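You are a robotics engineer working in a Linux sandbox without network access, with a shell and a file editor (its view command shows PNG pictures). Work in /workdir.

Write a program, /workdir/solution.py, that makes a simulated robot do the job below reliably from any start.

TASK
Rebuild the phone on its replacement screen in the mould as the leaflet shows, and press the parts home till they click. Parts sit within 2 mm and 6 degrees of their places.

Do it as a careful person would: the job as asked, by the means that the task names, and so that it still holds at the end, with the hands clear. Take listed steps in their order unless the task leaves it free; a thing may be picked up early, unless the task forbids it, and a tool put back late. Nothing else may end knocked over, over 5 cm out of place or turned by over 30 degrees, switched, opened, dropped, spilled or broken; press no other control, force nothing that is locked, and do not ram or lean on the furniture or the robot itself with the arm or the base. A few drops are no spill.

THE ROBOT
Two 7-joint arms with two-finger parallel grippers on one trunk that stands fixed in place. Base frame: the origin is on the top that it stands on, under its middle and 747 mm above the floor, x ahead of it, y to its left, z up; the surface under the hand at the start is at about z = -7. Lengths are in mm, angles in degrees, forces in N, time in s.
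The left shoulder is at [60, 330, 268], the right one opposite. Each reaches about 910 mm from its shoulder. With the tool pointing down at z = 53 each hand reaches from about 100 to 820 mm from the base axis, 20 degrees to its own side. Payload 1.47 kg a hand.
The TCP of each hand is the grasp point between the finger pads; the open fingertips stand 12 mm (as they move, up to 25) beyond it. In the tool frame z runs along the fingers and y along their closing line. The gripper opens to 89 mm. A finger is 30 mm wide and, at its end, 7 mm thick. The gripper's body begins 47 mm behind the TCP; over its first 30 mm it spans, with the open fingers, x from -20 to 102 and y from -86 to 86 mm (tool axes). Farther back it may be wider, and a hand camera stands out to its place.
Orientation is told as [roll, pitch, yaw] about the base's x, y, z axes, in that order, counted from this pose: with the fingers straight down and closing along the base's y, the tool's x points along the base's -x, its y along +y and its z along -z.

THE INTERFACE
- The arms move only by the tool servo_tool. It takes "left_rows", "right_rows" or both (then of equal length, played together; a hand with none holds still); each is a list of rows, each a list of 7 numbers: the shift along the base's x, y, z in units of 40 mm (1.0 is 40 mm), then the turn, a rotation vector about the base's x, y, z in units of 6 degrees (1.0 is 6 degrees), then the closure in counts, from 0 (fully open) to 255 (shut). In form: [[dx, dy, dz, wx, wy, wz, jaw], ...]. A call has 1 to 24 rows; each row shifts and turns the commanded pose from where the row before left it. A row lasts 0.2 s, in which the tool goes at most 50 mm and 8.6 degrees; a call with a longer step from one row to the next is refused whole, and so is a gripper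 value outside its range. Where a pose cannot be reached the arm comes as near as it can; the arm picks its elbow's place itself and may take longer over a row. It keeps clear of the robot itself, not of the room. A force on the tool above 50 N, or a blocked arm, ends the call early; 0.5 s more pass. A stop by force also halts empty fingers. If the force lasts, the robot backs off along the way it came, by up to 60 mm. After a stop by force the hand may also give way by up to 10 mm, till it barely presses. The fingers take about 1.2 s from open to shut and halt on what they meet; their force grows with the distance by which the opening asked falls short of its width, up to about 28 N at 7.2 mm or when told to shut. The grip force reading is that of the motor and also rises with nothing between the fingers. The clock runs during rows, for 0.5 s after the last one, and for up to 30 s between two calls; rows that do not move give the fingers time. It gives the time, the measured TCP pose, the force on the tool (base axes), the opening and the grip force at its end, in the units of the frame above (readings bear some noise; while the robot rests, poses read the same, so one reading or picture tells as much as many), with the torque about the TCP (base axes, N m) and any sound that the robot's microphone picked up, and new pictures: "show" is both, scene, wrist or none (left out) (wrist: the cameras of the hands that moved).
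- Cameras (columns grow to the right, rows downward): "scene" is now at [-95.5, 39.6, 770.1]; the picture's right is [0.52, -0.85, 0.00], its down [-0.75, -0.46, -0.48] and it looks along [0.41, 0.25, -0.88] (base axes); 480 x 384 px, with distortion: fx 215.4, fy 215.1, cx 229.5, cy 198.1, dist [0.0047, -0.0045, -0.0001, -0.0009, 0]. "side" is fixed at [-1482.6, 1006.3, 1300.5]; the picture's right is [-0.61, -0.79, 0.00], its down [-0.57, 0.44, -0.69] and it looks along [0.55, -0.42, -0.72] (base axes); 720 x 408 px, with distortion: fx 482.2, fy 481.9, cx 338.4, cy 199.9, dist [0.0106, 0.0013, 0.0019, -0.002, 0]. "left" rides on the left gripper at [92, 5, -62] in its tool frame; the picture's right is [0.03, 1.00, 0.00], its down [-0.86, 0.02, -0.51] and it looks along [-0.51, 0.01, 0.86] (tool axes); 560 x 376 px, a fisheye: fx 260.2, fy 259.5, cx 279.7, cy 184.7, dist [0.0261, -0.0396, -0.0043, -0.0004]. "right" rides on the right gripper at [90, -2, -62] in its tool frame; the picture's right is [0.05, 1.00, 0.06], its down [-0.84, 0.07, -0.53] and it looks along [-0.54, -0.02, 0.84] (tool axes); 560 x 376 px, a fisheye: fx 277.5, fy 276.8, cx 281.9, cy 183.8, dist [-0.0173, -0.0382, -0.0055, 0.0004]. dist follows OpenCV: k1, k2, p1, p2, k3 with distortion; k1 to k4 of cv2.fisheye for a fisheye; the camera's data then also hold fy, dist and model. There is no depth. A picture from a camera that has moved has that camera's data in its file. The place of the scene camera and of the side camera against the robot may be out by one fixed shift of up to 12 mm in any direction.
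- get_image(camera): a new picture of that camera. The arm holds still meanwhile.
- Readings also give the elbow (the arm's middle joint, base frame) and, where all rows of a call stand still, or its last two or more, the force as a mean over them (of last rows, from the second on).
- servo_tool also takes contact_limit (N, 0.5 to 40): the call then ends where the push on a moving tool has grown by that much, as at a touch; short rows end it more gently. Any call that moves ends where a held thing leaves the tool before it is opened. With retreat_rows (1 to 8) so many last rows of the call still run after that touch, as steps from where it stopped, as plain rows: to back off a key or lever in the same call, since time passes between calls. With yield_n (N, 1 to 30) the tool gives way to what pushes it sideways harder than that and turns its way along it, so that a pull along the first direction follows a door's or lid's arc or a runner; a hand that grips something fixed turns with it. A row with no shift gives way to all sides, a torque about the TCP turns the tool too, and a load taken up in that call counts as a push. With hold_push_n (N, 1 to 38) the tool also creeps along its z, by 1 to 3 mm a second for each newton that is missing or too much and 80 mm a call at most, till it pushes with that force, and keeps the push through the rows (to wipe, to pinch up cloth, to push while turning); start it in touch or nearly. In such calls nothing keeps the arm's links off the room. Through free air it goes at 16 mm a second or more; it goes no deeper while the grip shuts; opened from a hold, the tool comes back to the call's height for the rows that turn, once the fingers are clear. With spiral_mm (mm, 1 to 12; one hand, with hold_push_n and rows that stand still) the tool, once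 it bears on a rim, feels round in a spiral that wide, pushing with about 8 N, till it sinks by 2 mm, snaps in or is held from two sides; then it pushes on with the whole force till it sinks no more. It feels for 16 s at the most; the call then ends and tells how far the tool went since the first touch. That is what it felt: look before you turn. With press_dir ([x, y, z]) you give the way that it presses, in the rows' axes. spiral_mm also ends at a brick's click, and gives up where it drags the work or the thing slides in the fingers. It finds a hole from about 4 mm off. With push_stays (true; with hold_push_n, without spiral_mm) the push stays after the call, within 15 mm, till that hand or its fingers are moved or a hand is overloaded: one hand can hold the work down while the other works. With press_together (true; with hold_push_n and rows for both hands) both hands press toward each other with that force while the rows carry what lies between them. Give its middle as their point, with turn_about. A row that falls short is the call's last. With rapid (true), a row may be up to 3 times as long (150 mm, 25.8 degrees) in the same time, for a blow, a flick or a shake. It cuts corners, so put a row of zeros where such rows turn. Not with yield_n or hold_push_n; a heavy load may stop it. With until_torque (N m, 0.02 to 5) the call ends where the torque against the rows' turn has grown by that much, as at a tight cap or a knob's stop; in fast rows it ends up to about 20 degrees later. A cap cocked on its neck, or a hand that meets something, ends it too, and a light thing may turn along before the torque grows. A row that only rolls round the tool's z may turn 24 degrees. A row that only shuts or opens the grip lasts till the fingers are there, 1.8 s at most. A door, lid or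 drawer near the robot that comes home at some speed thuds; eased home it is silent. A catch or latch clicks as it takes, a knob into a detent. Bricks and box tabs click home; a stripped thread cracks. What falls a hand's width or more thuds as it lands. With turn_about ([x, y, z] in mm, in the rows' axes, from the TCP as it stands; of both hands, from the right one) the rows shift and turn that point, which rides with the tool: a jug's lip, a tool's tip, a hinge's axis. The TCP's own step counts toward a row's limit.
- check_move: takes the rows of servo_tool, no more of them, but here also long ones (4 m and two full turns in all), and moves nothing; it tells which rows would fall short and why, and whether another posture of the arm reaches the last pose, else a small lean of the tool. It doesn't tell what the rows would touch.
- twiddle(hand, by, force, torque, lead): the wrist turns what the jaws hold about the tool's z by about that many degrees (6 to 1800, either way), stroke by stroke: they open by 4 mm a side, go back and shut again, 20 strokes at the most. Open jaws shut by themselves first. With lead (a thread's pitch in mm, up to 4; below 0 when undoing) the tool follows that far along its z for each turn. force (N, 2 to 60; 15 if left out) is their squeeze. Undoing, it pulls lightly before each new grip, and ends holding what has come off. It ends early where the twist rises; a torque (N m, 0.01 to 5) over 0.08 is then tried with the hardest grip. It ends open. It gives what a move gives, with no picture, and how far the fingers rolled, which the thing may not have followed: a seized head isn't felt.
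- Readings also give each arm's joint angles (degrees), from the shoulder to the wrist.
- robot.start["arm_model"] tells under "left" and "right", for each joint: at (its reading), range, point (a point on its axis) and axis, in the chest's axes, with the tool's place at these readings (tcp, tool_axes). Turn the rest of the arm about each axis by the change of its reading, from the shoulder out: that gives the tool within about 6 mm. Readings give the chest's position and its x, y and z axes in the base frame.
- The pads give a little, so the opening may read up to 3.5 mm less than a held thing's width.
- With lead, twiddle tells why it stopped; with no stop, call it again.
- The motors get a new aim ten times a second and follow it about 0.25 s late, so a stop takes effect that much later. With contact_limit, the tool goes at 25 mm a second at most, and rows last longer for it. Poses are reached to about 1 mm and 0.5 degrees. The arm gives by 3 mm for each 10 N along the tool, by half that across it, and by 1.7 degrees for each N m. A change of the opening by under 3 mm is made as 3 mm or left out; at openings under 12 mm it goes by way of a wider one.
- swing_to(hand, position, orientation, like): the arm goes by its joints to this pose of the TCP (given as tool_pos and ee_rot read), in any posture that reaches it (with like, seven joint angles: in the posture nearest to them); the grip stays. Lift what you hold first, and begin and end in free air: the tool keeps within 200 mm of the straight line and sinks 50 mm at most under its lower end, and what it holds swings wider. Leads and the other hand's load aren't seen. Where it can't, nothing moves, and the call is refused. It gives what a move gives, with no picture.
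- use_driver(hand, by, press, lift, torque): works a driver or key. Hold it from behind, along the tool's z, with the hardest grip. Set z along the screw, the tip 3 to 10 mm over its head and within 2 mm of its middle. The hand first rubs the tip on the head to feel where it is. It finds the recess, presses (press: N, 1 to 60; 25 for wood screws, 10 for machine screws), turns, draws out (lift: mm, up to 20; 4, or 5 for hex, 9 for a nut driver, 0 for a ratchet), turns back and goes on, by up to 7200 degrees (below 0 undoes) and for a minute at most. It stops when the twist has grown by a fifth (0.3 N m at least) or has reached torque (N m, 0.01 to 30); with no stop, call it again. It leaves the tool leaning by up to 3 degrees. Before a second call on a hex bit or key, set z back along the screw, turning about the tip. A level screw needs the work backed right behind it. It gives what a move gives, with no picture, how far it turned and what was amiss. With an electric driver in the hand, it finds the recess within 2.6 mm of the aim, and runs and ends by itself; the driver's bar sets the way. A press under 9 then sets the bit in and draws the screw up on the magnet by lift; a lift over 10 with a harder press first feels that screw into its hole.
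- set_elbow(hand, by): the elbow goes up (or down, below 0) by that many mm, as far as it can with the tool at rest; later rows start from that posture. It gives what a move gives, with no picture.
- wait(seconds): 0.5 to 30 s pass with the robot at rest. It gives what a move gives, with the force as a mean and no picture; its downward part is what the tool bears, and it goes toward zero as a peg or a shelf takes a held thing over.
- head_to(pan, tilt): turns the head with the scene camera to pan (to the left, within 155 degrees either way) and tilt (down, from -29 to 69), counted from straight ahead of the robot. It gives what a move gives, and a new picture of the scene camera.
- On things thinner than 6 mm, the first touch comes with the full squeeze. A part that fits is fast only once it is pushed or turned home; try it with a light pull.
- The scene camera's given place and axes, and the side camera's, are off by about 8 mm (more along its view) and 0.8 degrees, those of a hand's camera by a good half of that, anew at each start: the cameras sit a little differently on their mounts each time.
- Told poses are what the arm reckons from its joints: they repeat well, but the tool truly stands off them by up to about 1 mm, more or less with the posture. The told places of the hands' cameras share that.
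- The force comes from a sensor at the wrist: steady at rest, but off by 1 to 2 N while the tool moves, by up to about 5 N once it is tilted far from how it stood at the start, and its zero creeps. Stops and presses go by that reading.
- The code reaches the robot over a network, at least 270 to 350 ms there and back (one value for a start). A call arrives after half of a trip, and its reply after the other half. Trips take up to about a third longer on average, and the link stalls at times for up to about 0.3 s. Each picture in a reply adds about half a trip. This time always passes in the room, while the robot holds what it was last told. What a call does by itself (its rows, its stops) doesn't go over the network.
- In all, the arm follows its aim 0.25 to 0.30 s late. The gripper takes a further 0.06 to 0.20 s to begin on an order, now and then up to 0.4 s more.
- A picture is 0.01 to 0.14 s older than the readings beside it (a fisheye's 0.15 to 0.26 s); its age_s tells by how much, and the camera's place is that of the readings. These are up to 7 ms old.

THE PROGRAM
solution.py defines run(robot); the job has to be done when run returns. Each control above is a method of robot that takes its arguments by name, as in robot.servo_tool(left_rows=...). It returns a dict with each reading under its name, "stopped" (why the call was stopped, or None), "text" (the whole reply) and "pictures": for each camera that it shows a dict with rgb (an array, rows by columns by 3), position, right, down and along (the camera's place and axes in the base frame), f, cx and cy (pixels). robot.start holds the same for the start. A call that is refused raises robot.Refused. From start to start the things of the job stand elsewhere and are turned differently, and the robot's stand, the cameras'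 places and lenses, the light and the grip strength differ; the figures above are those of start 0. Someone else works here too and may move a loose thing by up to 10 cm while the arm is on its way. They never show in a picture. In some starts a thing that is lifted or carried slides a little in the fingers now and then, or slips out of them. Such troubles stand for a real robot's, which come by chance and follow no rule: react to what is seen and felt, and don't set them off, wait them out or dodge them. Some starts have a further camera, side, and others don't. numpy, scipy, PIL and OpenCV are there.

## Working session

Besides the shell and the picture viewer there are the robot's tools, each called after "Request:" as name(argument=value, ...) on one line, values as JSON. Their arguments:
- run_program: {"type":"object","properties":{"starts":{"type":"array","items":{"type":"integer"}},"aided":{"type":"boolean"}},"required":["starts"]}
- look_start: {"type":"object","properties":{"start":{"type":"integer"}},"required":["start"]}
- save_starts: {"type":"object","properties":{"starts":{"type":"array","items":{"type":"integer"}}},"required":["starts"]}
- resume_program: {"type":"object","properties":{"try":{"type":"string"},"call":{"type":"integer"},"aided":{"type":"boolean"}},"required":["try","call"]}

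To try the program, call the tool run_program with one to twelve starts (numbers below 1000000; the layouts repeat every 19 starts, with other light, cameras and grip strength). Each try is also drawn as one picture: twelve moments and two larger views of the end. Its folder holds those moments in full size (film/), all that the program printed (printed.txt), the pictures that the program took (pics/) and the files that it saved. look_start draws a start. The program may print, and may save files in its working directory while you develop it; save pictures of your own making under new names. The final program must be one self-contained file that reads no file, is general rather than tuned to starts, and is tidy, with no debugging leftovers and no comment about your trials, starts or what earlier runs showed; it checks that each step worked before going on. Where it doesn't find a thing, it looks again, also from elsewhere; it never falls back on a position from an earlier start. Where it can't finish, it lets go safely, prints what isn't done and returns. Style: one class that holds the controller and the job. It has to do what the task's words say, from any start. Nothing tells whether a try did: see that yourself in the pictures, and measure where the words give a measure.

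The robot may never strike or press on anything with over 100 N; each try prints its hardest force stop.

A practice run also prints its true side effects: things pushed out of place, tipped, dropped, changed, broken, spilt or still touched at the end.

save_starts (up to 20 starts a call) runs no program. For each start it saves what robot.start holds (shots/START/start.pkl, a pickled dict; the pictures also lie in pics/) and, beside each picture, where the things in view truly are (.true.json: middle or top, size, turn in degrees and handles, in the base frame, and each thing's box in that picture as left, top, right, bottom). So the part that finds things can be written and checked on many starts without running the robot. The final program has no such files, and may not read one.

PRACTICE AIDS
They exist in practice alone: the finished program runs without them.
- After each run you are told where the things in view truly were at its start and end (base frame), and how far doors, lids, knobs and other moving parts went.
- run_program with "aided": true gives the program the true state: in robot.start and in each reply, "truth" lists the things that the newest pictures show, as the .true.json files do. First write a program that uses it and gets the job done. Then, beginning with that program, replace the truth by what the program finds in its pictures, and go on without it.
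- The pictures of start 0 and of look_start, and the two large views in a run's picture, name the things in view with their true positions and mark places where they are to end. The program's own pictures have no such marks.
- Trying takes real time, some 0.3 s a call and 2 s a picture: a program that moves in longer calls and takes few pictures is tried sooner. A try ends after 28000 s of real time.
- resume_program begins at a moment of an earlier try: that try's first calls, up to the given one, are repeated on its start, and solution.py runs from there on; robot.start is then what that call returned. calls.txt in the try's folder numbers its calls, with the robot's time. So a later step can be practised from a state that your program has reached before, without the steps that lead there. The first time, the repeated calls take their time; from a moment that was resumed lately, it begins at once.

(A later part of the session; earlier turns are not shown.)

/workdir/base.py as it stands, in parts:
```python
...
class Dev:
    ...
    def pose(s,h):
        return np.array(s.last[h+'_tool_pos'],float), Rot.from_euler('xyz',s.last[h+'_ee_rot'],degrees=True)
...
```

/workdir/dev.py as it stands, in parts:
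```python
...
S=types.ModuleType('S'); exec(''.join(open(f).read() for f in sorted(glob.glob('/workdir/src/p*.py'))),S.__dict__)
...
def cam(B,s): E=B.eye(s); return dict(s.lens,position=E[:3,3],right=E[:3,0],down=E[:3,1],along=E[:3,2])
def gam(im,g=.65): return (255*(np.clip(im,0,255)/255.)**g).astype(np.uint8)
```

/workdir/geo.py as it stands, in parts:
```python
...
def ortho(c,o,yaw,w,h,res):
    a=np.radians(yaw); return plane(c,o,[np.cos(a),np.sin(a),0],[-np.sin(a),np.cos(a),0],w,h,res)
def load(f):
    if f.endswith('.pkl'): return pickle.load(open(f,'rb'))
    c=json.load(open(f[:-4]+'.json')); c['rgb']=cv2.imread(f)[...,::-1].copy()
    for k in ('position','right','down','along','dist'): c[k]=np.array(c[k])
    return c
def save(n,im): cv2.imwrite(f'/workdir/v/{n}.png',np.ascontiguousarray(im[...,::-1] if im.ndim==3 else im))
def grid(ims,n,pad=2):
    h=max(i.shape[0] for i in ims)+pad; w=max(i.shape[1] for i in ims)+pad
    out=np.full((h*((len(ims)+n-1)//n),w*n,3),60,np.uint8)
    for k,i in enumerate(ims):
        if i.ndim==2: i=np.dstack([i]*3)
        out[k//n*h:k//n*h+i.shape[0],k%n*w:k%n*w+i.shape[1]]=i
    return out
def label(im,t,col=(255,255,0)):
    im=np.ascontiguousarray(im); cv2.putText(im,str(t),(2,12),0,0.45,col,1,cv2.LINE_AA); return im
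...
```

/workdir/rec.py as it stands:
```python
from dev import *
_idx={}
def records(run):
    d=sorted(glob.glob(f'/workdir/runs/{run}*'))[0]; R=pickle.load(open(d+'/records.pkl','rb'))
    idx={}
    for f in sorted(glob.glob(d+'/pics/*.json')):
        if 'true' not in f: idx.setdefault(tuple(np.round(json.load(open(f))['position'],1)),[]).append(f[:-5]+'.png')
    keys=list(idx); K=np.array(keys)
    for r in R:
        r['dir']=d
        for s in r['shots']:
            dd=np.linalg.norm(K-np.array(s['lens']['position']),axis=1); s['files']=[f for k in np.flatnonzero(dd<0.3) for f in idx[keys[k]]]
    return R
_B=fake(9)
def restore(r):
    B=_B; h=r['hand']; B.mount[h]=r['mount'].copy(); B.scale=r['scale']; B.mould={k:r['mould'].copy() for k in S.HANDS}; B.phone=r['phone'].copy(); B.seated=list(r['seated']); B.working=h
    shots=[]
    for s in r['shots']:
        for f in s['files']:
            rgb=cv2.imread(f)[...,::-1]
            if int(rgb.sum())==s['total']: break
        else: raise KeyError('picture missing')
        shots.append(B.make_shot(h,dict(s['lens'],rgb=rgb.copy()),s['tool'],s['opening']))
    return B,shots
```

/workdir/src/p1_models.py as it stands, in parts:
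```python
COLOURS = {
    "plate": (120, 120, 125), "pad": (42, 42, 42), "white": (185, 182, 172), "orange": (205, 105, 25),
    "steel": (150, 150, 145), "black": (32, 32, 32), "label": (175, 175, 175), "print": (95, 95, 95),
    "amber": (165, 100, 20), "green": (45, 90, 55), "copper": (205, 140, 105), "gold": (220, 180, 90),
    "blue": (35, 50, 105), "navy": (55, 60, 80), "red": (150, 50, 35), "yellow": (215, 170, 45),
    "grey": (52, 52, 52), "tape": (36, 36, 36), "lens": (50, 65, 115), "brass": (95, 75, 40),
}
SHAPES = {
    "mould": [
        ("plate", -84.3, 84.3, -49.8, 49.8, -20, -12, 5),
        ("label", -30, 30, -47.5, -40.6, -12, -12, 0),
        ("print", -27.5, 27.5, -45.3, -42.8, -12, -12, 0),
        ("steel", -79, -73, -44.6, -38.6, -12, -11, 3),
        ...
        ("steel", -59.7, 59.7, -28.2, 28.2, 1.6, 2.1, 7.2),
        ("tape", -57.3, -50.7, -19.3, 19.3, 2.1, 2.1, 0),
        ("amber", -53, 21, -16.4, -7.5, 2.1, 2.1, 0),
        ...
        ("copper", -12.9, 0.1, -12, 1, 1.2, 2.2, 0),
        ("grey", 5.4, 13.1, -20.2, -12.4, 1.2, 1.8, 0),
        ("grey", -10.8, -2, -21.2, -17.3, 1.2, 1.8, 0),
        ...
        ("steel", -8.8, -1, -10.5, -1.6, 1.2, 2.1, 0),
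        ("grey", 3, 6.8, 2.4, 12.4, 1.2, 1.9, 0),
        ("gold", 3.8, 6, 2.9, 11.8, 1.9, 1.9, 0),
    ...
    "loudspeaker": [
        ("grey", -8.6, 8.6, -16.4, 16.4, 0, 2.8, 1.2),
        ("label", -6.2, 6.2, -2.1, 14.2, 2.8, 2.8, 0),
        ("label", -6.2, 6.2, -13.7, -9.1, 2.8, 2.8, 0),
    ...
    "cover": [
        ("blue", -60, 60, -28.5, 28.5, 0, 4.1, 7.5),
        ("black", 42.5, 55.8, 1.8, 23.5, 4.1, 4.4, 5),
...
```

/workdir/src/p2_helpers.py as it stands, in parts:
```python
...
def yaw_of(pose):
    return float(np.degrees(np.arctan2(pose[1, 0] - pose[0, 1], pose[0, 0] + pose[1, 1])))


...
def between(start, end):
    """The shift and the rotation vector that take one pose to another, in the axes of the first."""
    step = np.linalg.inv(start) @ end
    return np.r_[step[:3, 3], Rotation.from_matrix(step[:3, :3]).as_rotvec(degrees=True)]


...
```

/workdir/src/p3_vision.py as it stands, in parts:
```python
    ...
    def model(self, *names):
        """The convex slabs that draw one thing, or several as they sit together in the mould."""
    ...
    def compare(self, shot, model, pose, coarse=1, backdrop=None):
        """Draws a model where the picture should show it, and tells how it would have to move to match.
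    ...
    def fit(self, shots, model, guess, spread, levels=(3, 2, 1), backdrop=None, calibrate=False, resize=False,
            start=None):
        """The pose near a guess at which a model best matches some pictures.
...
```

```bash
cd /workdir && cat > u1.py <<'EOF'
from rec import *
RUNS=['029_start10','029_start18','029_start5','030_start3','030_start[1]','030_start6','030_start12']
out={}
for run in RUNS:
    R=records(run); print(run)
    for k,r in enumerate(R):
        if r['tag']!='locate': continue
        B,shots=restore(r); n=r['name']; t=time.time()
        m=B.fit(shots,B.model(n),r['guess'],(4,4,4,.01,.01,12),(3,2,1) if n not in('camera','earpiece','motor') else (2,1))
        print('  %-13s'%n,r['hand'][0],round(m.likeness,2),round(m.visible,2),S.between(r['guess'],m.pose)[[0,1,2,5]],'z',round(m.pose[2,3]-r['mould'][2,3],2),'true z',round(r['guess'][2,3]-r['mould'][2,3],2),round(time.time()-t,1))
        out[run,n]=(k,m.pose,r['hand'])
pickle.dump(out,open('fits.pkl','wb'))
EOF
python3 u1.py
```

```text
029_start10
  main board    r 0.78 1.0 [-0.15 -0.67 -0.07  0.36] z -5.9 true z -5.82 0.1
  camera        r 0.65 1.0 [ 0.68 -0.11  0.85  0.81] z -4.97 true z -5.82 0.0
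  earpiece      r 0.85 1.0 [ 0.45 -0.86 -0.33  0.53] z -6.15 true z -5.82 0.0
  socket board  r 0.88 1.0 [-0.09 -0.18 -0.45  0.15] z -6.27 true z -5.82 0.1
  motor         r 0.89 1.0 [-0.45 -0.46 -0.2   0.37] z -6.02 true z -5.82 0.1
  loudspeaker   r 0.92 1.0 [-0.33 -0.48  0.14 -0.38] z -5.68 true z -5.82 0.1
  battery       r 0.86 1.0 [-0.   -0.25 -0.24  0.5 ] z -6.06 true z -5.82 0.1
  shield        r 0.82 1.0 [-0.33  0.56 -0.5  -0.15] z -6.32 true z -5.82 0.1
  screen        l 0.78 1.0 [-0.24 -0.76 -0.27  0.18] z -5.82 true z -5.55 0.2
  frame         l 0.7 1.0 [ 0.23 -0.65 -1.04  0.48] z -6.58 true z -5.55 0.3
  cover         l 0.62 1.0 [ 0.14  0.11 -1.02 -0.14] z -9.57 true z -8.55 0.4
029_start18
  screen        r 0.86 1.0 [ 0.02 -0.12 -0.86 -0.3 ] z -6.55 true z -5.69 0.1
  frame         r 0.83 0.97 [ 0.03  0.29 -1.76 -0.13] z -7.44 true z -5.69 0.4
  cover         r 0.61 1.0 [-0.2  -0.52  2.9  -0.09] z -6.78 true z -9.69 0.2
  main board    l 0.85 1.0 [ 0.6   1.11 -1.47 -0.44] z -7.19 true z -5.71 0.1
  camera        l 0.56 1.0 [-0.88  1.21 -0.42  2.39] z -6.14 true z -5.71 0.0
  earpiece      l 0.85 1.0 [ 0.    0.15 -0.51 -0.22] z -6.22 true z -5.71 0.0
  socket board  l 0.83 1.0 [-0.11  0.67 -0.73  0.08] z -6.44 true z -5.71 0.0
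  motor         l 0.84 1.0 [-0.28  0.24 -0.95  1.32] z -6.66 true z -5.71 0.0
  loudspeaker   l 0.9 1.0 [-0.43 -0.38 -0.61  0.38] z -6.33 true z -5.71 0.0
  battery       l 0.84 1.0 [ 0.66  0.03 -0.7   0.28] z -6.41 true z -5.71 0.1
  shield        l 0.91 1.0 [-0.57 -0.81 -0.7  -0.17] z -6.41 true z -5.71 0.1
029_start5
  main board    r 0.78 1.0 [-0.15 -0.88 -0.93  0.01] z -7.69 true z -6.76 0.1
  camera        r 0.74 1.0 [-0.09  0.3  -0.39  0.16] z -7.15 true z -6.76 0.0
  earpiece      r 0.91 1.0 [-0.08  0.38 -1.02  0.41] z -7.78 true z -6.76 0.0
  motor         r 0.88 1.0 [ 0.48  0.36 -1.14 -0.97] z -7.9 true z -6.76 0.0
  shield        r 0.9 1.0 [-0.1  -0.41 -0.37 -0.07] z -7.14 true z -6.76 0.1
  screen        l 0.88 1.0 [ 0.16  0.13 -0.02 -0.31] z -7.09 true z -7.07 0.1
  frame         l 0.84 1.0 [ 0.26 -0.   -0.69  0.18] z -7.76 true z -7.07 0.3
  socket board  l 0.77 1.0 [ 0.89  0.15 -0.07  0.15] z -7.14 true z -7.07 0.1
  loudspeaker   l 0.87 1.0 [-0.68 -0.22 -0.32 -0.7 ] z -7.39 true z -7.07 0.1
  battery       l 0.79 1.0 [ 0.58 -0.04 -0.23  0.22] z -7.31 true z -7.07 0.1
  cover         l 0.78 1.0 [-0.58 -0.19 -0.03 -0.31] z -10.1 true z -10.07 0.2
030_start3
  screen        r 0.83 0.98 [-0.2  -0.53  0.68  0.16] z -7.42 true z -8.1 0.2
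  frame         r 0.86 0.99 [ 0.45 -0.3   0.57 -0.09] z -7.53 true z -8.1 0.3
  main board    l 0.71 1.0 [ 0.32 -0.59 -0.98  0.35] z -7.96 true z -6.97 0.1
  camera        l 0.77 1.0 [-0.27 -0.01 -0.47  0.58] z -7.44 true z -6.97 0.0
  earpiece      l 0.86 1.0 [-0.03  0.13 -0.95  0.25] z -7.92 true z -6.97 0.0
  socket board  l 0.79 1.0 [-0.27  1.11 -0.88  0.13] z -7.85 true z -6.97 0.1
  motor         l 0.87 1.0 [ 0.25  0.2  -1.26 -5.73] z -8.24 true z -6.97 0.1
  loudspeaker   l 0.9 1.0 [ 0.03  0.66 -1.31  0.46] z -8.28 true z -6.97 0.0
  battery       l 0.82 1.0 [-0.45  0.07 -0.76  0.58] z -7.74 true z -6.97 0.1
  shield        l 0.75 1.0 [-0.42  0.04 -0.65 -0.03] z -7.62 true z -6.97 0.1
  cover         l 0.81 1.0 [ 0.25  0.06 -0.7   0.23] z -11.67 true z -10.97 0.5
030_start[1]
  main board    r 0.78 1.0 [ 0.28  0.07 -0.76 -0.33] z -7.23 true z -6.47 0.1
  camera        r 0.7 1.0 [-0.28 -0.14 -0.34 -1.68] z -6.81 true z -6.47 0.0
  earpiece      r 0.87 1.0 [ 0.07  0.33 -0.53  0.25] z -7.0 true z -6.47 0.0
  socket board  r 0.86 1.0 [-0.22  0.16 -0.49 -0.15] z -6.96 true z -6.47 0.1
  motor         r 0.9 1.0 [ 0.36 -0.19 -0.75  1.63] z -7.22 true z -6.47 0.0
  loudspeaker   r 0.94 1.0 [ 0.2   0.13 -0.97  0.  ] z -7.44 true z -6.47 0.0
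  battery       r 0.85 1.0 [ 0.07  0.2  -0.55  0.47] z -7.03 true z -6.47 0.1
  shield        r 0.84 1.0 [-0.44  0.19 -0.44  0.39] z -6.92 true z -6.47 0.1
  screen        l 0.86 0.98 [-0.79 -0.13  0.36 -0.09] z -5.12 true z -5.47 0.1
  frame         l 0.87 0.97 [-0.01 -0.1   0.01 -0.17] z -5.46 true z -5.47 0.1
  cover         l 0.87 1.0 [ 0.58  0.02 -0.21 -0.54] z -8.68 true z -8.47 0.3
030_start6
  screen        r 0.85 1.0 [ 0.08 -0.04  0.53 -0.1 ] z -7.38 true z -7.91 0.1
  frame         r 0.85 1.0 [0.27 0.5  0.7  0.09] z -7.21 true z -7.91 0.2
  main board    l 0.72 1.0 [-0.15 -0.32 -0.94  0.12] z -8.03 true z -7.09 0.1
  camera        l 0.63 1.0 [ 0.33 -0.33  0.03  0.66] z -7.06 true z -7.09 0.0
  earpiece      l 0.89 1.0 [ 0.27  0.32 -0.93 -0.76] z -8.02 true z -7.09 0.0
  socket board  l 0.83 1.0 [ 0.1   0.49 -0.97 -0.08] z -8.05 true z -7.09 0.1
  motor         l 0.9 1.0 [ 0.47 -0.09 -1.37 -1.36] z -8.45 true z -7.09 0.0
  loudspeaker   l 0.93 1.0 [-0.31 -0.54 -0.91 -0.07] z -7.99 true z -7.09 0.0
  battery       l 0.84 1.0 [-0.37  0.04 -0.43 -0.12] z -7.52 true z -7.09 0.1
  shield        l 0.87 1.0 [ 0.2   0.06 -0.38 -0.3 ] z -7.46 true z -7.09 0.1
  cover         l 0.85 0.97 [ 0.74  0.48 -0.93 -0.64] z -12.02 true z -11.09 0.3
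030_start12
  main board    r 0.75 1.0 [-0.44 -0.12 -0.45 -0.6 ] z -7.53 true z -7.09 0.1
  camera        r 0.62 1.0 [ 0.41 -0.35  0.42 -1.32] z -6.67 true z -7.09 0.0
  earpiece      r 0.81 1.0 [ 0.49 -0.21 -0.18 -0.41] z -7.27 true z -7.09 0.0
  socket board  r 0.8 1.0 [-0.15  0.08 -0.36 -0.9 ] z -7.44 true z -7.09 0.1
  motor         r 0.87 1.0 [ 0.14 -0.35 -0.53 -1.53] z -7.61 true z -7.09 0.0
  loudspeaker   r 0.84 1.0 [ 0.2  -0.28  0.05 -0.76] z -7.03 true z -7.09 0.0
  battery       r 0.82 1.0 [ 0.23 -0.37 -0.02 -0.75] z -7.1 true z -7.09 0.1
  shield        r 0.75 1.0 [-0.34  0.8  -0.09 -0.75] z -7.18 true z -7.09 0.1
  screen        l 0.89 1.0 [ 0.19  0.56  0.41 -0.76] z -6.21 true z -6.62 0.1
  frame         l 0.79 1.0 [ 0.08 -0.39 -0.94 -0.41] z -7.57 true z -6.62 0.3
  cover         l 0.74 1.0 [ 0.19  0.38  1.41 -1.22] z -9.22 true z -10.62 0.2
```

```bash
cd /workdir && cat > u2.py <<'EOF'
from rec import *
RUNS=['029_start10','029_start18','029_start5','030_start3','030_start[1]','030_start6','030_start12']
F=pickle.load(open('fits.pkl','rb'))
n=sys.argv[1]; W,H,res=map(float,sys.argv[2:5]); ims=[]
for run in RUNS:
    R=records(run); k,P,h=F[run,n]; B,shots=restore(R[k])
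    for s in shots:
        ims.append(label(gam(ortho(cam(B,s),P[:3,3]+[0,0,B.model(n).face],S.yaw_of(P),W,H,res)),run[-3:]))
save('a',grid(ims,int(sys.argv[5])))
EOF
python3 u2.py camera 40 40 0.2 6; cp v/a.png v/b.png; python3 u2.py cover 170 110 0.55 4
```

```text
(no output)
```

View /workdir/v/b.png

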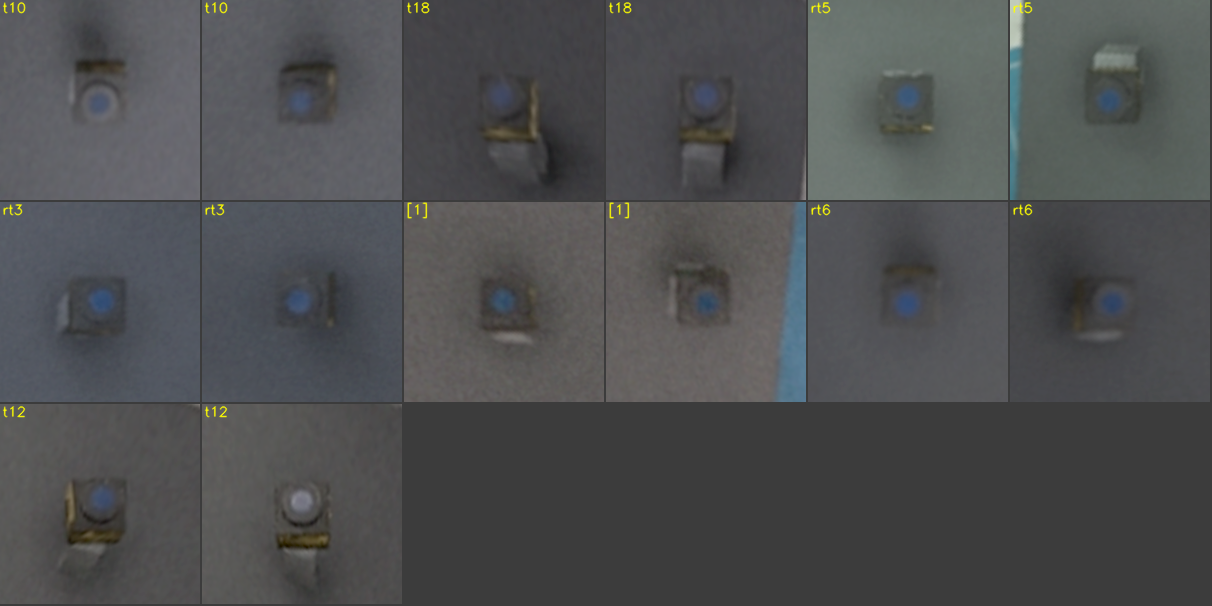

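View /workdir/v/a.png

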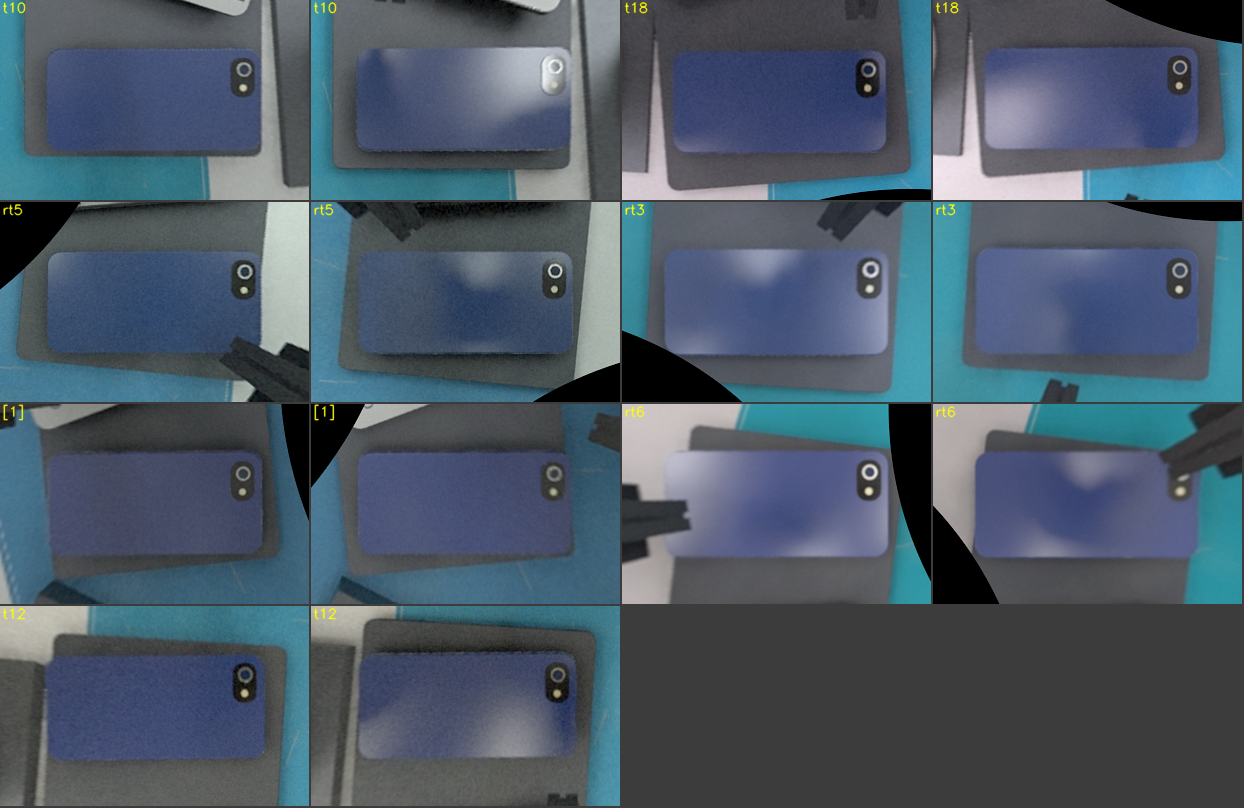

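```bash
cd /workdir && cat > u3.py <<'EOF'
from rec import *
ims=[]
for run in sys.argv[1:]:
    R=records(run)
    for r in R:
        if r['tag']=='survey':
            B,shots=restore(r); s=shots[0]
            ims.append(gam(ortho(cam(B,s),r['centre'],S.yaw_of(r['mould']),340,340,1.0),.8))
save('a',grid(ims,4))
EOF
python3 u3.py 029_start18 030_start6 030_start12
```

```text
(no output)
```

View /workdir/v/a.png

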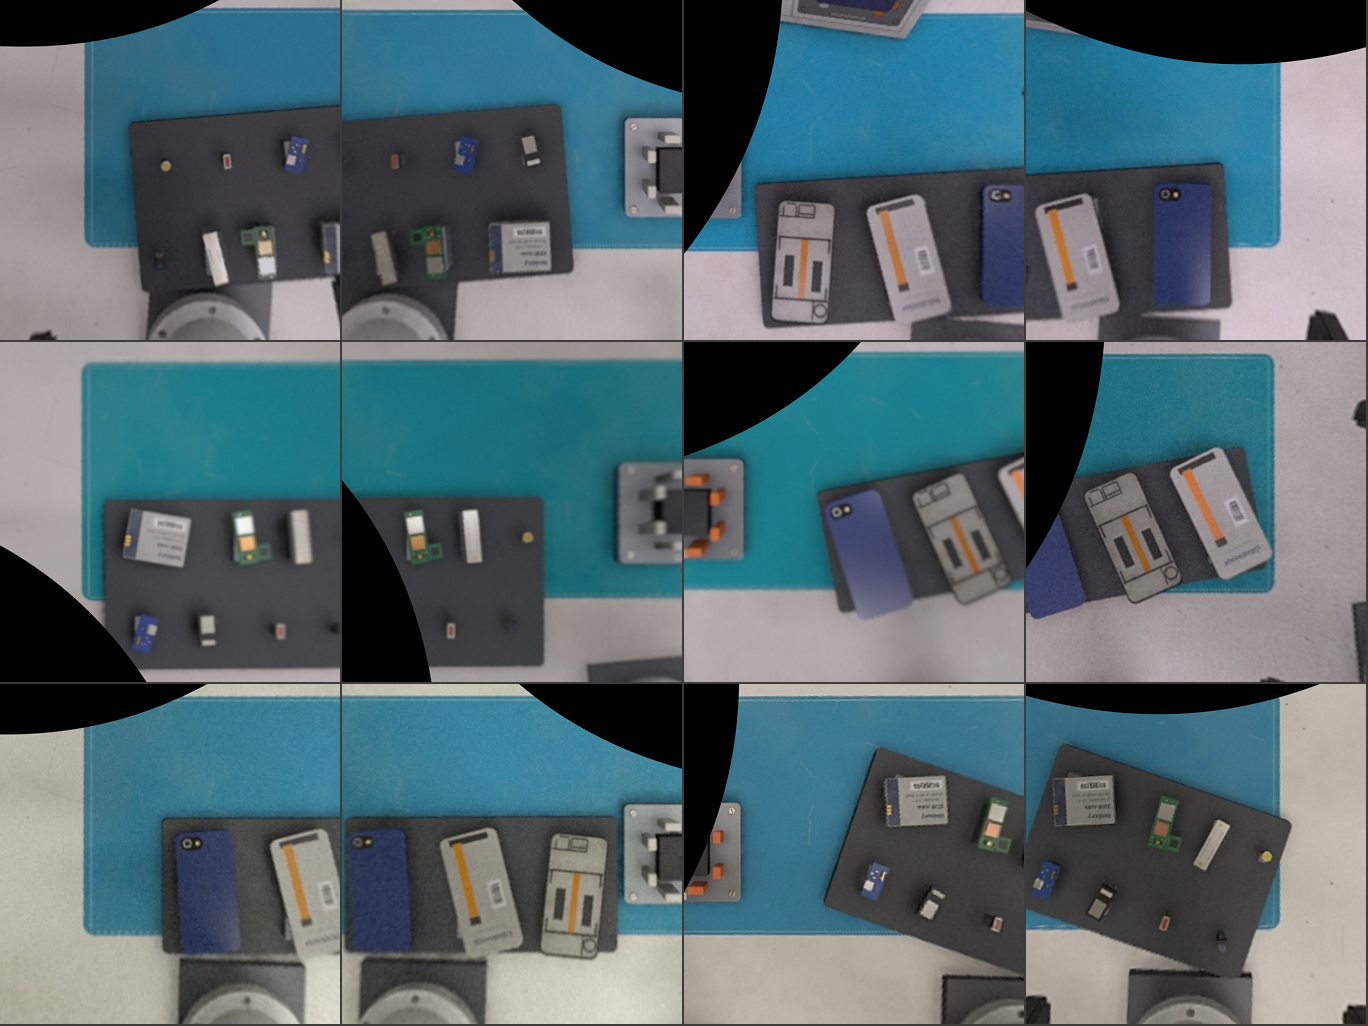

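```bash
cd /workdir && cat > u4.py <<'EOF'
from rec import *
RUNS=['029_start10','029_start18','029_start5','030_start3','030_start[1]','030_start6','030_start12']
F=pickle.load(open('fits.pkl','rb'))
def paints(n):
    p=[]
    for c,*_ in S.SHAPES[n]:
        if c not in p: p.append(c)
    return p
D={}; G={}
for run in RUNS:
    R=records(run)
    for r in R:
        if r['tag']=='cal':
            B,shots=restore(r); gs=[]
            for s in shots:
                m=B.compare(s,B.model('mould'),r['pose'],1); u,f,w=m.fitted; nom=B.model('mould').colours[u]
                g=(w[:,None]*f*nom).sum(0)/(w[:,None]*nom*nom).sum(0); gs.append(g)
            G[run,r['hand']]=np.median(gs,0); print(run,r['hand'],np.median(gs,0),np.array(gs)[:,1], [int(s.rgb[s.clear>0].mean()) for s in shots])
    for r in R:
        if r['tag'] in('cal','locate'):
            B,shots=restore(r); n=r['name']; P=r['pose'] if n=='mould' else F[run,n][1]
            for s in shots:
                m=B.compare(s,B.model(n),P,1)
                for u,f,w in zip(*m.fitted):
                    if w>6: D.setdefault((n,paints(n)[u//2],'side' if u%2 else 'top'),[]).append(f/G[run,r['hand']])
                if n in('camera','motor','earpiece'):
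                    D.setdefault(('rest','',''),[]).append(np.median(ortho(cam(B,s),P[:3,3],0,30,30,1).reshape(-1,3),0)/G[run,r['hand']])
for k,v in D.items():
    v=np.array(v); L=v.mean(1); print(k,len(v),np.median(v,0).round(),'L',np.percentile(L,[5,25,75,95]).round())
pickle.dump(G,open('gains.pkl','wb'))
EOF
python3 u4.py
```

```text
029_start10 left [0.85 0.92 0.92] [0.86 0.89 0.95 0.92 1.07 0.92] [101, 97, 113, 100, 118, 99]
029_start10 right [0.74 0.75 0.76] [0.67 0.78 0.81 0.72 0.8  0.72] [77, 89, 93, 77, 92, 88]
029_start18 right [0.92 0.89 0.95] [0.78 0.85 1.01 0.93 0.93 0.82] [85, 89, 105, 100, 101, 95]
029_start18 left [0.88 0.87 0.89] [0.87 1.01 0.86 0.94 0.78 0.82] [88, 108, 97, 105, 84, 91]
029_start5 left [0.8  0.93 0.88] [1.   1.06 0.94 0.89 0.88 0.92] [108, 113, 101, 96, 97, 99]
029_start5 right [1.01 1.15 1.03] [0.95 0.99 1.27 1.12 1.19 1.2 ] [110, 97, 133, 116, 109, 119]
030_start3 right [0.84 0.92 0.88] [0.84 0.82 1.07 1.06 0.98 0.86] [100, 75, 98, 98, 88, 75]
030_start3 left [0.94 1.03 1.12] [1.02 1.03 1.09 1.04 0.97 0.86] [99, 102, 122, 101, 111, 90]
030_start[1] left [0.68 0.71 0.7 ] [0.7  0.59 0.83 0.73 0.8  0.7 ] [90, 65, 98, 86, 85, 77]
030_start[1] right [0.81 0.76 0.7 ] [0.7  0.75 0.81 0.77 0.88 0.71] [83, 84, 93, 87, 102, 77]
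030_start6 right [0.68 0.67 0.7 ] [0.61 0.62 0.75 0.63 0.72 0.72] [69, 64, 88, 68, 73, 79]
030_start6 left [0.81 0.82 0.83] [0.81 0.83 0.78 0.84 0.88 0.7 ] [92, 91, 88, 92, 104, 75]
030_start12 right [0.78 0.76 0.72] [0.66 0.75 0.84 0.74 0.78 0.81] [81, 86, 102, 84, 91, 96]
030_start12 left [0.92 0.94 0.87] [0.9  0.82 0.96 0.91 1.01 0.99] [107, 92, 121, 101, 112, 106]
('mould', 'plate', 'top') 84 [123. 124. 127.] L [106. 116. 132. 145.]
('mould', 'plate', 'side') 38 [70. 79. 85.] L [ 40.  61. 108. 209.]
('mould', 'label', 'top') 84 [183. 174. 169.] L [149. 165. 185. 199.]
('mould', 'print', 'top') 84 [117. 111. 107.] L [101. 107. 122. 131.]
('mould', 'steel', 'top') 84 [179. 170. 163.] L [139. 156. 183. 211.]
('mould', 'pad', 'top') 84 [44. 43. 44.] L [35. 39. 47. 51.]
('mould', 'pad', 'side') 76 [17. 16. 17.] L [ 4. 11. 21. 40.]
('mould', 'white', 'top') 84 [174. 165. 159.] L [145. 155. 176. 184.]
('mould', 'white', 'side') 84 [72. 69. 65.] L [55. 64. 72. 79.]
('mould', 'orange', 'top') 84 [203. 107.  60.] L [107. 115. 130. 142.]
('mould', 'orange', 'side') 84 [74. 37. 18.] L [30. 37. 49. 66.]
('mould', 'steel', 'side') 39 [59. 55. 49.] L [ -6.  37.  68. 110.]
('main board', 'green', 'top') 14 [45. 77. 56.] L [49. 55. 68. 72.]
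('main board', 'green', 'side') 14 [36. 59. 46.] L [30. 37. 58. 66.]
('main board', 'steel', 'top') 14 [109. 105.  98.] L [ 84.  92. 133. 175.]
('main board', 'copper', 'top') 14 [105.  70.  46.] L [ 62.  66.  84. 121.]
('main board', 'grey', 'top') 14 [39. 40. 38.] L [25. 35. 50. 61.]
('main board', 'gold', 'top') 14 [144. 117.  59.] L [ 66.  77. 132. 191.]
('camera', 'grey', 'top') 14 [43. 41. 39.] L [31. 33. 46. 54.]
('camera', 'grey', 'side') 14 [33. 31. 22.] L [17. 23. 35. 40.]
('camera', 'pad', 'top') 14 [44. 43. 46.] L [34. 39. 50. 69.]
('camera', 'lens', 'top') 14 [33. 49. 79.] L [44. 47. 61. 86.]
('rest', '', '') 42 [50. 49. 52.] L [40. 45. 60. 75.]
('earpiece', 'steel', 'top') 14 [133. 129. 123.] L [ 90. 107. 137. 199.]
('earpiece', 'steel', 'side') 14 [37. 35. 33.] L [10. 19. 41. 55.]
('earpiece', 'red', 'top') 14 [126.  49.  41.] L [ 58.  68.  85. 100.]
('socket board', 'blue', 'top') 14 [ 40.  49. 108.] L [53. 59. 74. 82.]
('socket board', 'blue', 'side') 12 [33. 41. 77.] L [36. 39. 64. 75.]
('socket board', 'steel', 'top') 14 [133. 127. 123.] L [ 96. 110. 155. 190.]
('socket board', 'grey', 'top') 14 [19. 19. 34.] L [ 9. 18. 30. 35.]
('socket board', 'gold', 'top') 14 [131. 106.  61.] L [ 66.  82. 130. 181.]
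('motor', 'steel', 'top') 14 [142. 134. 128.] L [ 92.  98. 159. 189.]
('motor', 'steel', 'side') 14 [44. 44. 43.] L [28. 34. 55. 79.]
('motor', 'yellow', 'top') 14 [167. 132.  41.] L [ 91.  99. 133. 155.]
('loudspeaker', 'grey', 'top') 14 [35. 34. 34.] L [26. 31. 38. 45.]
('loudspeaker', 'grey', 'side') 14 [24. 24. 25.] L [18. 22. 26. 32.]
('loudspeaker', 'label', 'top') 14 [142. 135. 127.] L [103. 115. 144. 188.]
('battery', 'steel', 'top') 14 [143. 139. 134.] L [122. 132. 151. 164.]
('battery', 'steel', 'side') 14 [91. 91. 89.] L [ 51.  75. 117. 148.]
('battery', 'navy', 'top') 14 [43. 50. 64.] L [41. 47. 57. 65.]
('battery', 'gold', 'top') 14 [116.  97.  58.] L [ 67.  79. 104. 133.]
('battery', 'label', 'top') 14 [187. 181. 180.] L [157. 171. 192. 213.]
('battery', 'print', 'top') 14 [107. 103. 103.] L [ 92.  99. 120. 129.]
('shield', 'steel', 'top') 14 [133. 127. 119.] L [106. 124. 136. 184.]
('shield', 'grey', 'top') 14 [43. 42. 42.] L [34. 37. 44. 56.]
('shield', 'grey', 'side') 12 [49. 48. 46.] L [ 23.  30. 184. 190.]
('shield', 'gold', 'top') 14 [166. 130.  56.] L [ 94. 100. 132. 198.]
('shield', 'print', 'top') 14 [76. 72. 66.] L [ 59.  65.  88. 108.]
('shield', 'steel', 'side') 8 [38. 36. 34.] L [-37.  10.  50. 120.]
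('screen', 'black', 'top') 14 [88. 84. 83.] L [-64.   8. 199. 237.]
('screen', 'black', 'side') 9 [14. 14. 13.] L [-83. -54.  86. 127.]
('screen', 'steel', 'top') 14 [149. 143. 140.] L [114. 132. 161. 178.]
('screen', 'tape', 'top') 14 [50. 47. 45.] L [35. 42. 58. 66.]
('screen', 'amber', 'top') 14 [181. 107.  34.] L [ 83.  93. 124. 137.]
('screen', 'label', 'top') 14 [171. 166. 167.] L [133. 149. 191. 210.]
('screen', 'print', 'top') 14 [118. 116. 115.] L [ 90. 101. 130. 143.]
('frame', 'black', 'top') 14 [31. 29. 31.] L [12. 17. 38. 46.]
('frame', 'black', 'side') 14 [32. 30. 29.] L [-15.  16.  54.  76.]
('frame', 'steel', 'top') 14 [132. 125. 119.] L [107. 114. 139. 147.]
('frame', 'tape', 'top') 14 [39. 38. 38.] L [29. 33. 44. 51.]
('frame', 'amber', 'top') 14 [163.  93.  22.] L [ 76.  84. 102. 119.]
('cover', 'blue', 'top') 14 [48. 53. 85.] L [49. 54. 68. 83.]
('cover', 'blue', 'side') 10 [32. 35. 50.] L [-0. 15. 46. 49.]
('cover', 'black', 'top') 14 [27. 26. 26.] L [10. 19. 33. 92.]
('cover', 'steel', 'top') 13 [135. 127. 121.] L [ 66.  91. 181. 227.]
('cover', 'navy', 'top') 13 [33. 36. 45.] L [ 25.  29.  47. 104.]
('cover', 'white', 'top') 14 [178. 160. 131.] L [112. 135. 171. 209.]
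('main board', 'steel', 'side') 6 [ 7. 24. 11.] L [ 9.  9. 17. 40.]
('main board', 'copper', 'side') 4 [21. 32. 15.] L [21. 21. 24. 27.]
('camera', 'brass', 'side') 8 [35. 28. 20.] L [20. 26. 31. 38.]
('socket board', 'label', 'top') 12 [140. 142. 157.] L [ 99. 122. 170. 201.]
('screen', 'steel', 'side') 1 [21. 20. 19.] L [20. 20. 20. 20.]
```

```bash
cd /workdir && cp -r src src_ctx3 && python3 - <<'EOF'
import re
p='src/p1_models.py'; s=open(p).read()
a=s.index('COLOURS = {'); b=s.index('SHAPES = {')
s=s[:a]+'''COLOURS = {
    "plate": (123, 124, 127), "white": (176, 167, 160), "orange": (203, 107, 60), "steel": (138, 133, 127),
    "black": (30, 29, 30), "grey": (43, 42, 42), "rest": (50, 49, 52), "label": (178, 173, 172),
    "print": (105, 101, 99), "amber": (172, 100, 28), "green": (45, 77, 56), "copper": (125, 85, 58),
    "gold": (145, 117, 58), "brass": (120, 92, 50), "blue": (40, 49, 108), "cover": (44, 51, 87),
    "navy": (41, 47, 60), "lens": (33, 49, 82), "red": (126, 49, 41), "yellow": (167, 132, 41),
}
'''+s[b:]
s=s.replace('("pad",','("grey",').replace('("tape",','("grey",').replace('("blue", -60','("cover", -60').replace('("grey", -8.6, 8.6, -16.4','("black", -8.6, 8.6, -16.4').replace('("label", -6.2,','("steel", -6.2,').replace('("grey", 3, 6.8','("black", 3, 6.8')
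open(p,'w').write(s)
EOF
cat > u5.py <<'EOF'
# mean ortho texture of each part beside its model
from rec import *
RUNS=['029_start10','029_start18','029_start5','030_start3','030_start[1]','030_start6','030_start12']
F=pickle.load(open('fits.pkl','rb')); G=pickle.load(open('gains.pkl','rb')); RR={r:records(r) for r in RUNS}
ims=[]
res=float(sys.argv[1])
for n in sys.argv[3:]:
    T=[]
    for run in RUNS:
        k,P,h=F[run,n]; B,shots=restore(RR[run][k]); M=B.model(n); W,H=np.ptp(M.corners[:,:2],axis=0)+8
        if n=='cover' and run in('029_start18','030_start12'): continue
        for s in shots: T.append(ortho(cam(B,s),P[:3,3]+[0,0,M.face*B.scale],S.yaw_of(P),W*B.scale,H*B.scale,res*B.scale)/G[run,h])
    im=gam(np.median(T,0),.75); h,w=im.shape[:2]; im2=im.copy()
    for sl in M.slabs:
        if sl.capped:
            c=sl.corners[:len(sl.corners)//2]; cv2.polylines(im2,[np.rint(np.c_[(w-1)/2+c[:,0]/res,(h-1)/2-c[:,1]/res]*16).astype(np.int32)],True,(255,0,255),1,cv2.LINE_AA,4)
    ims+=[im2] if n in('screen','frame','cover') else [im,im2]
save('a',grid(ims,int(sys.argv[2])))
EOF
python3 u5.py 0.06 4 camera earpiece motor; cp v/a.png v/b.png;  python3 u5.py 0.13 4 "main board" "socket board" loudspeaker shield
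```

```text
(no output)
```

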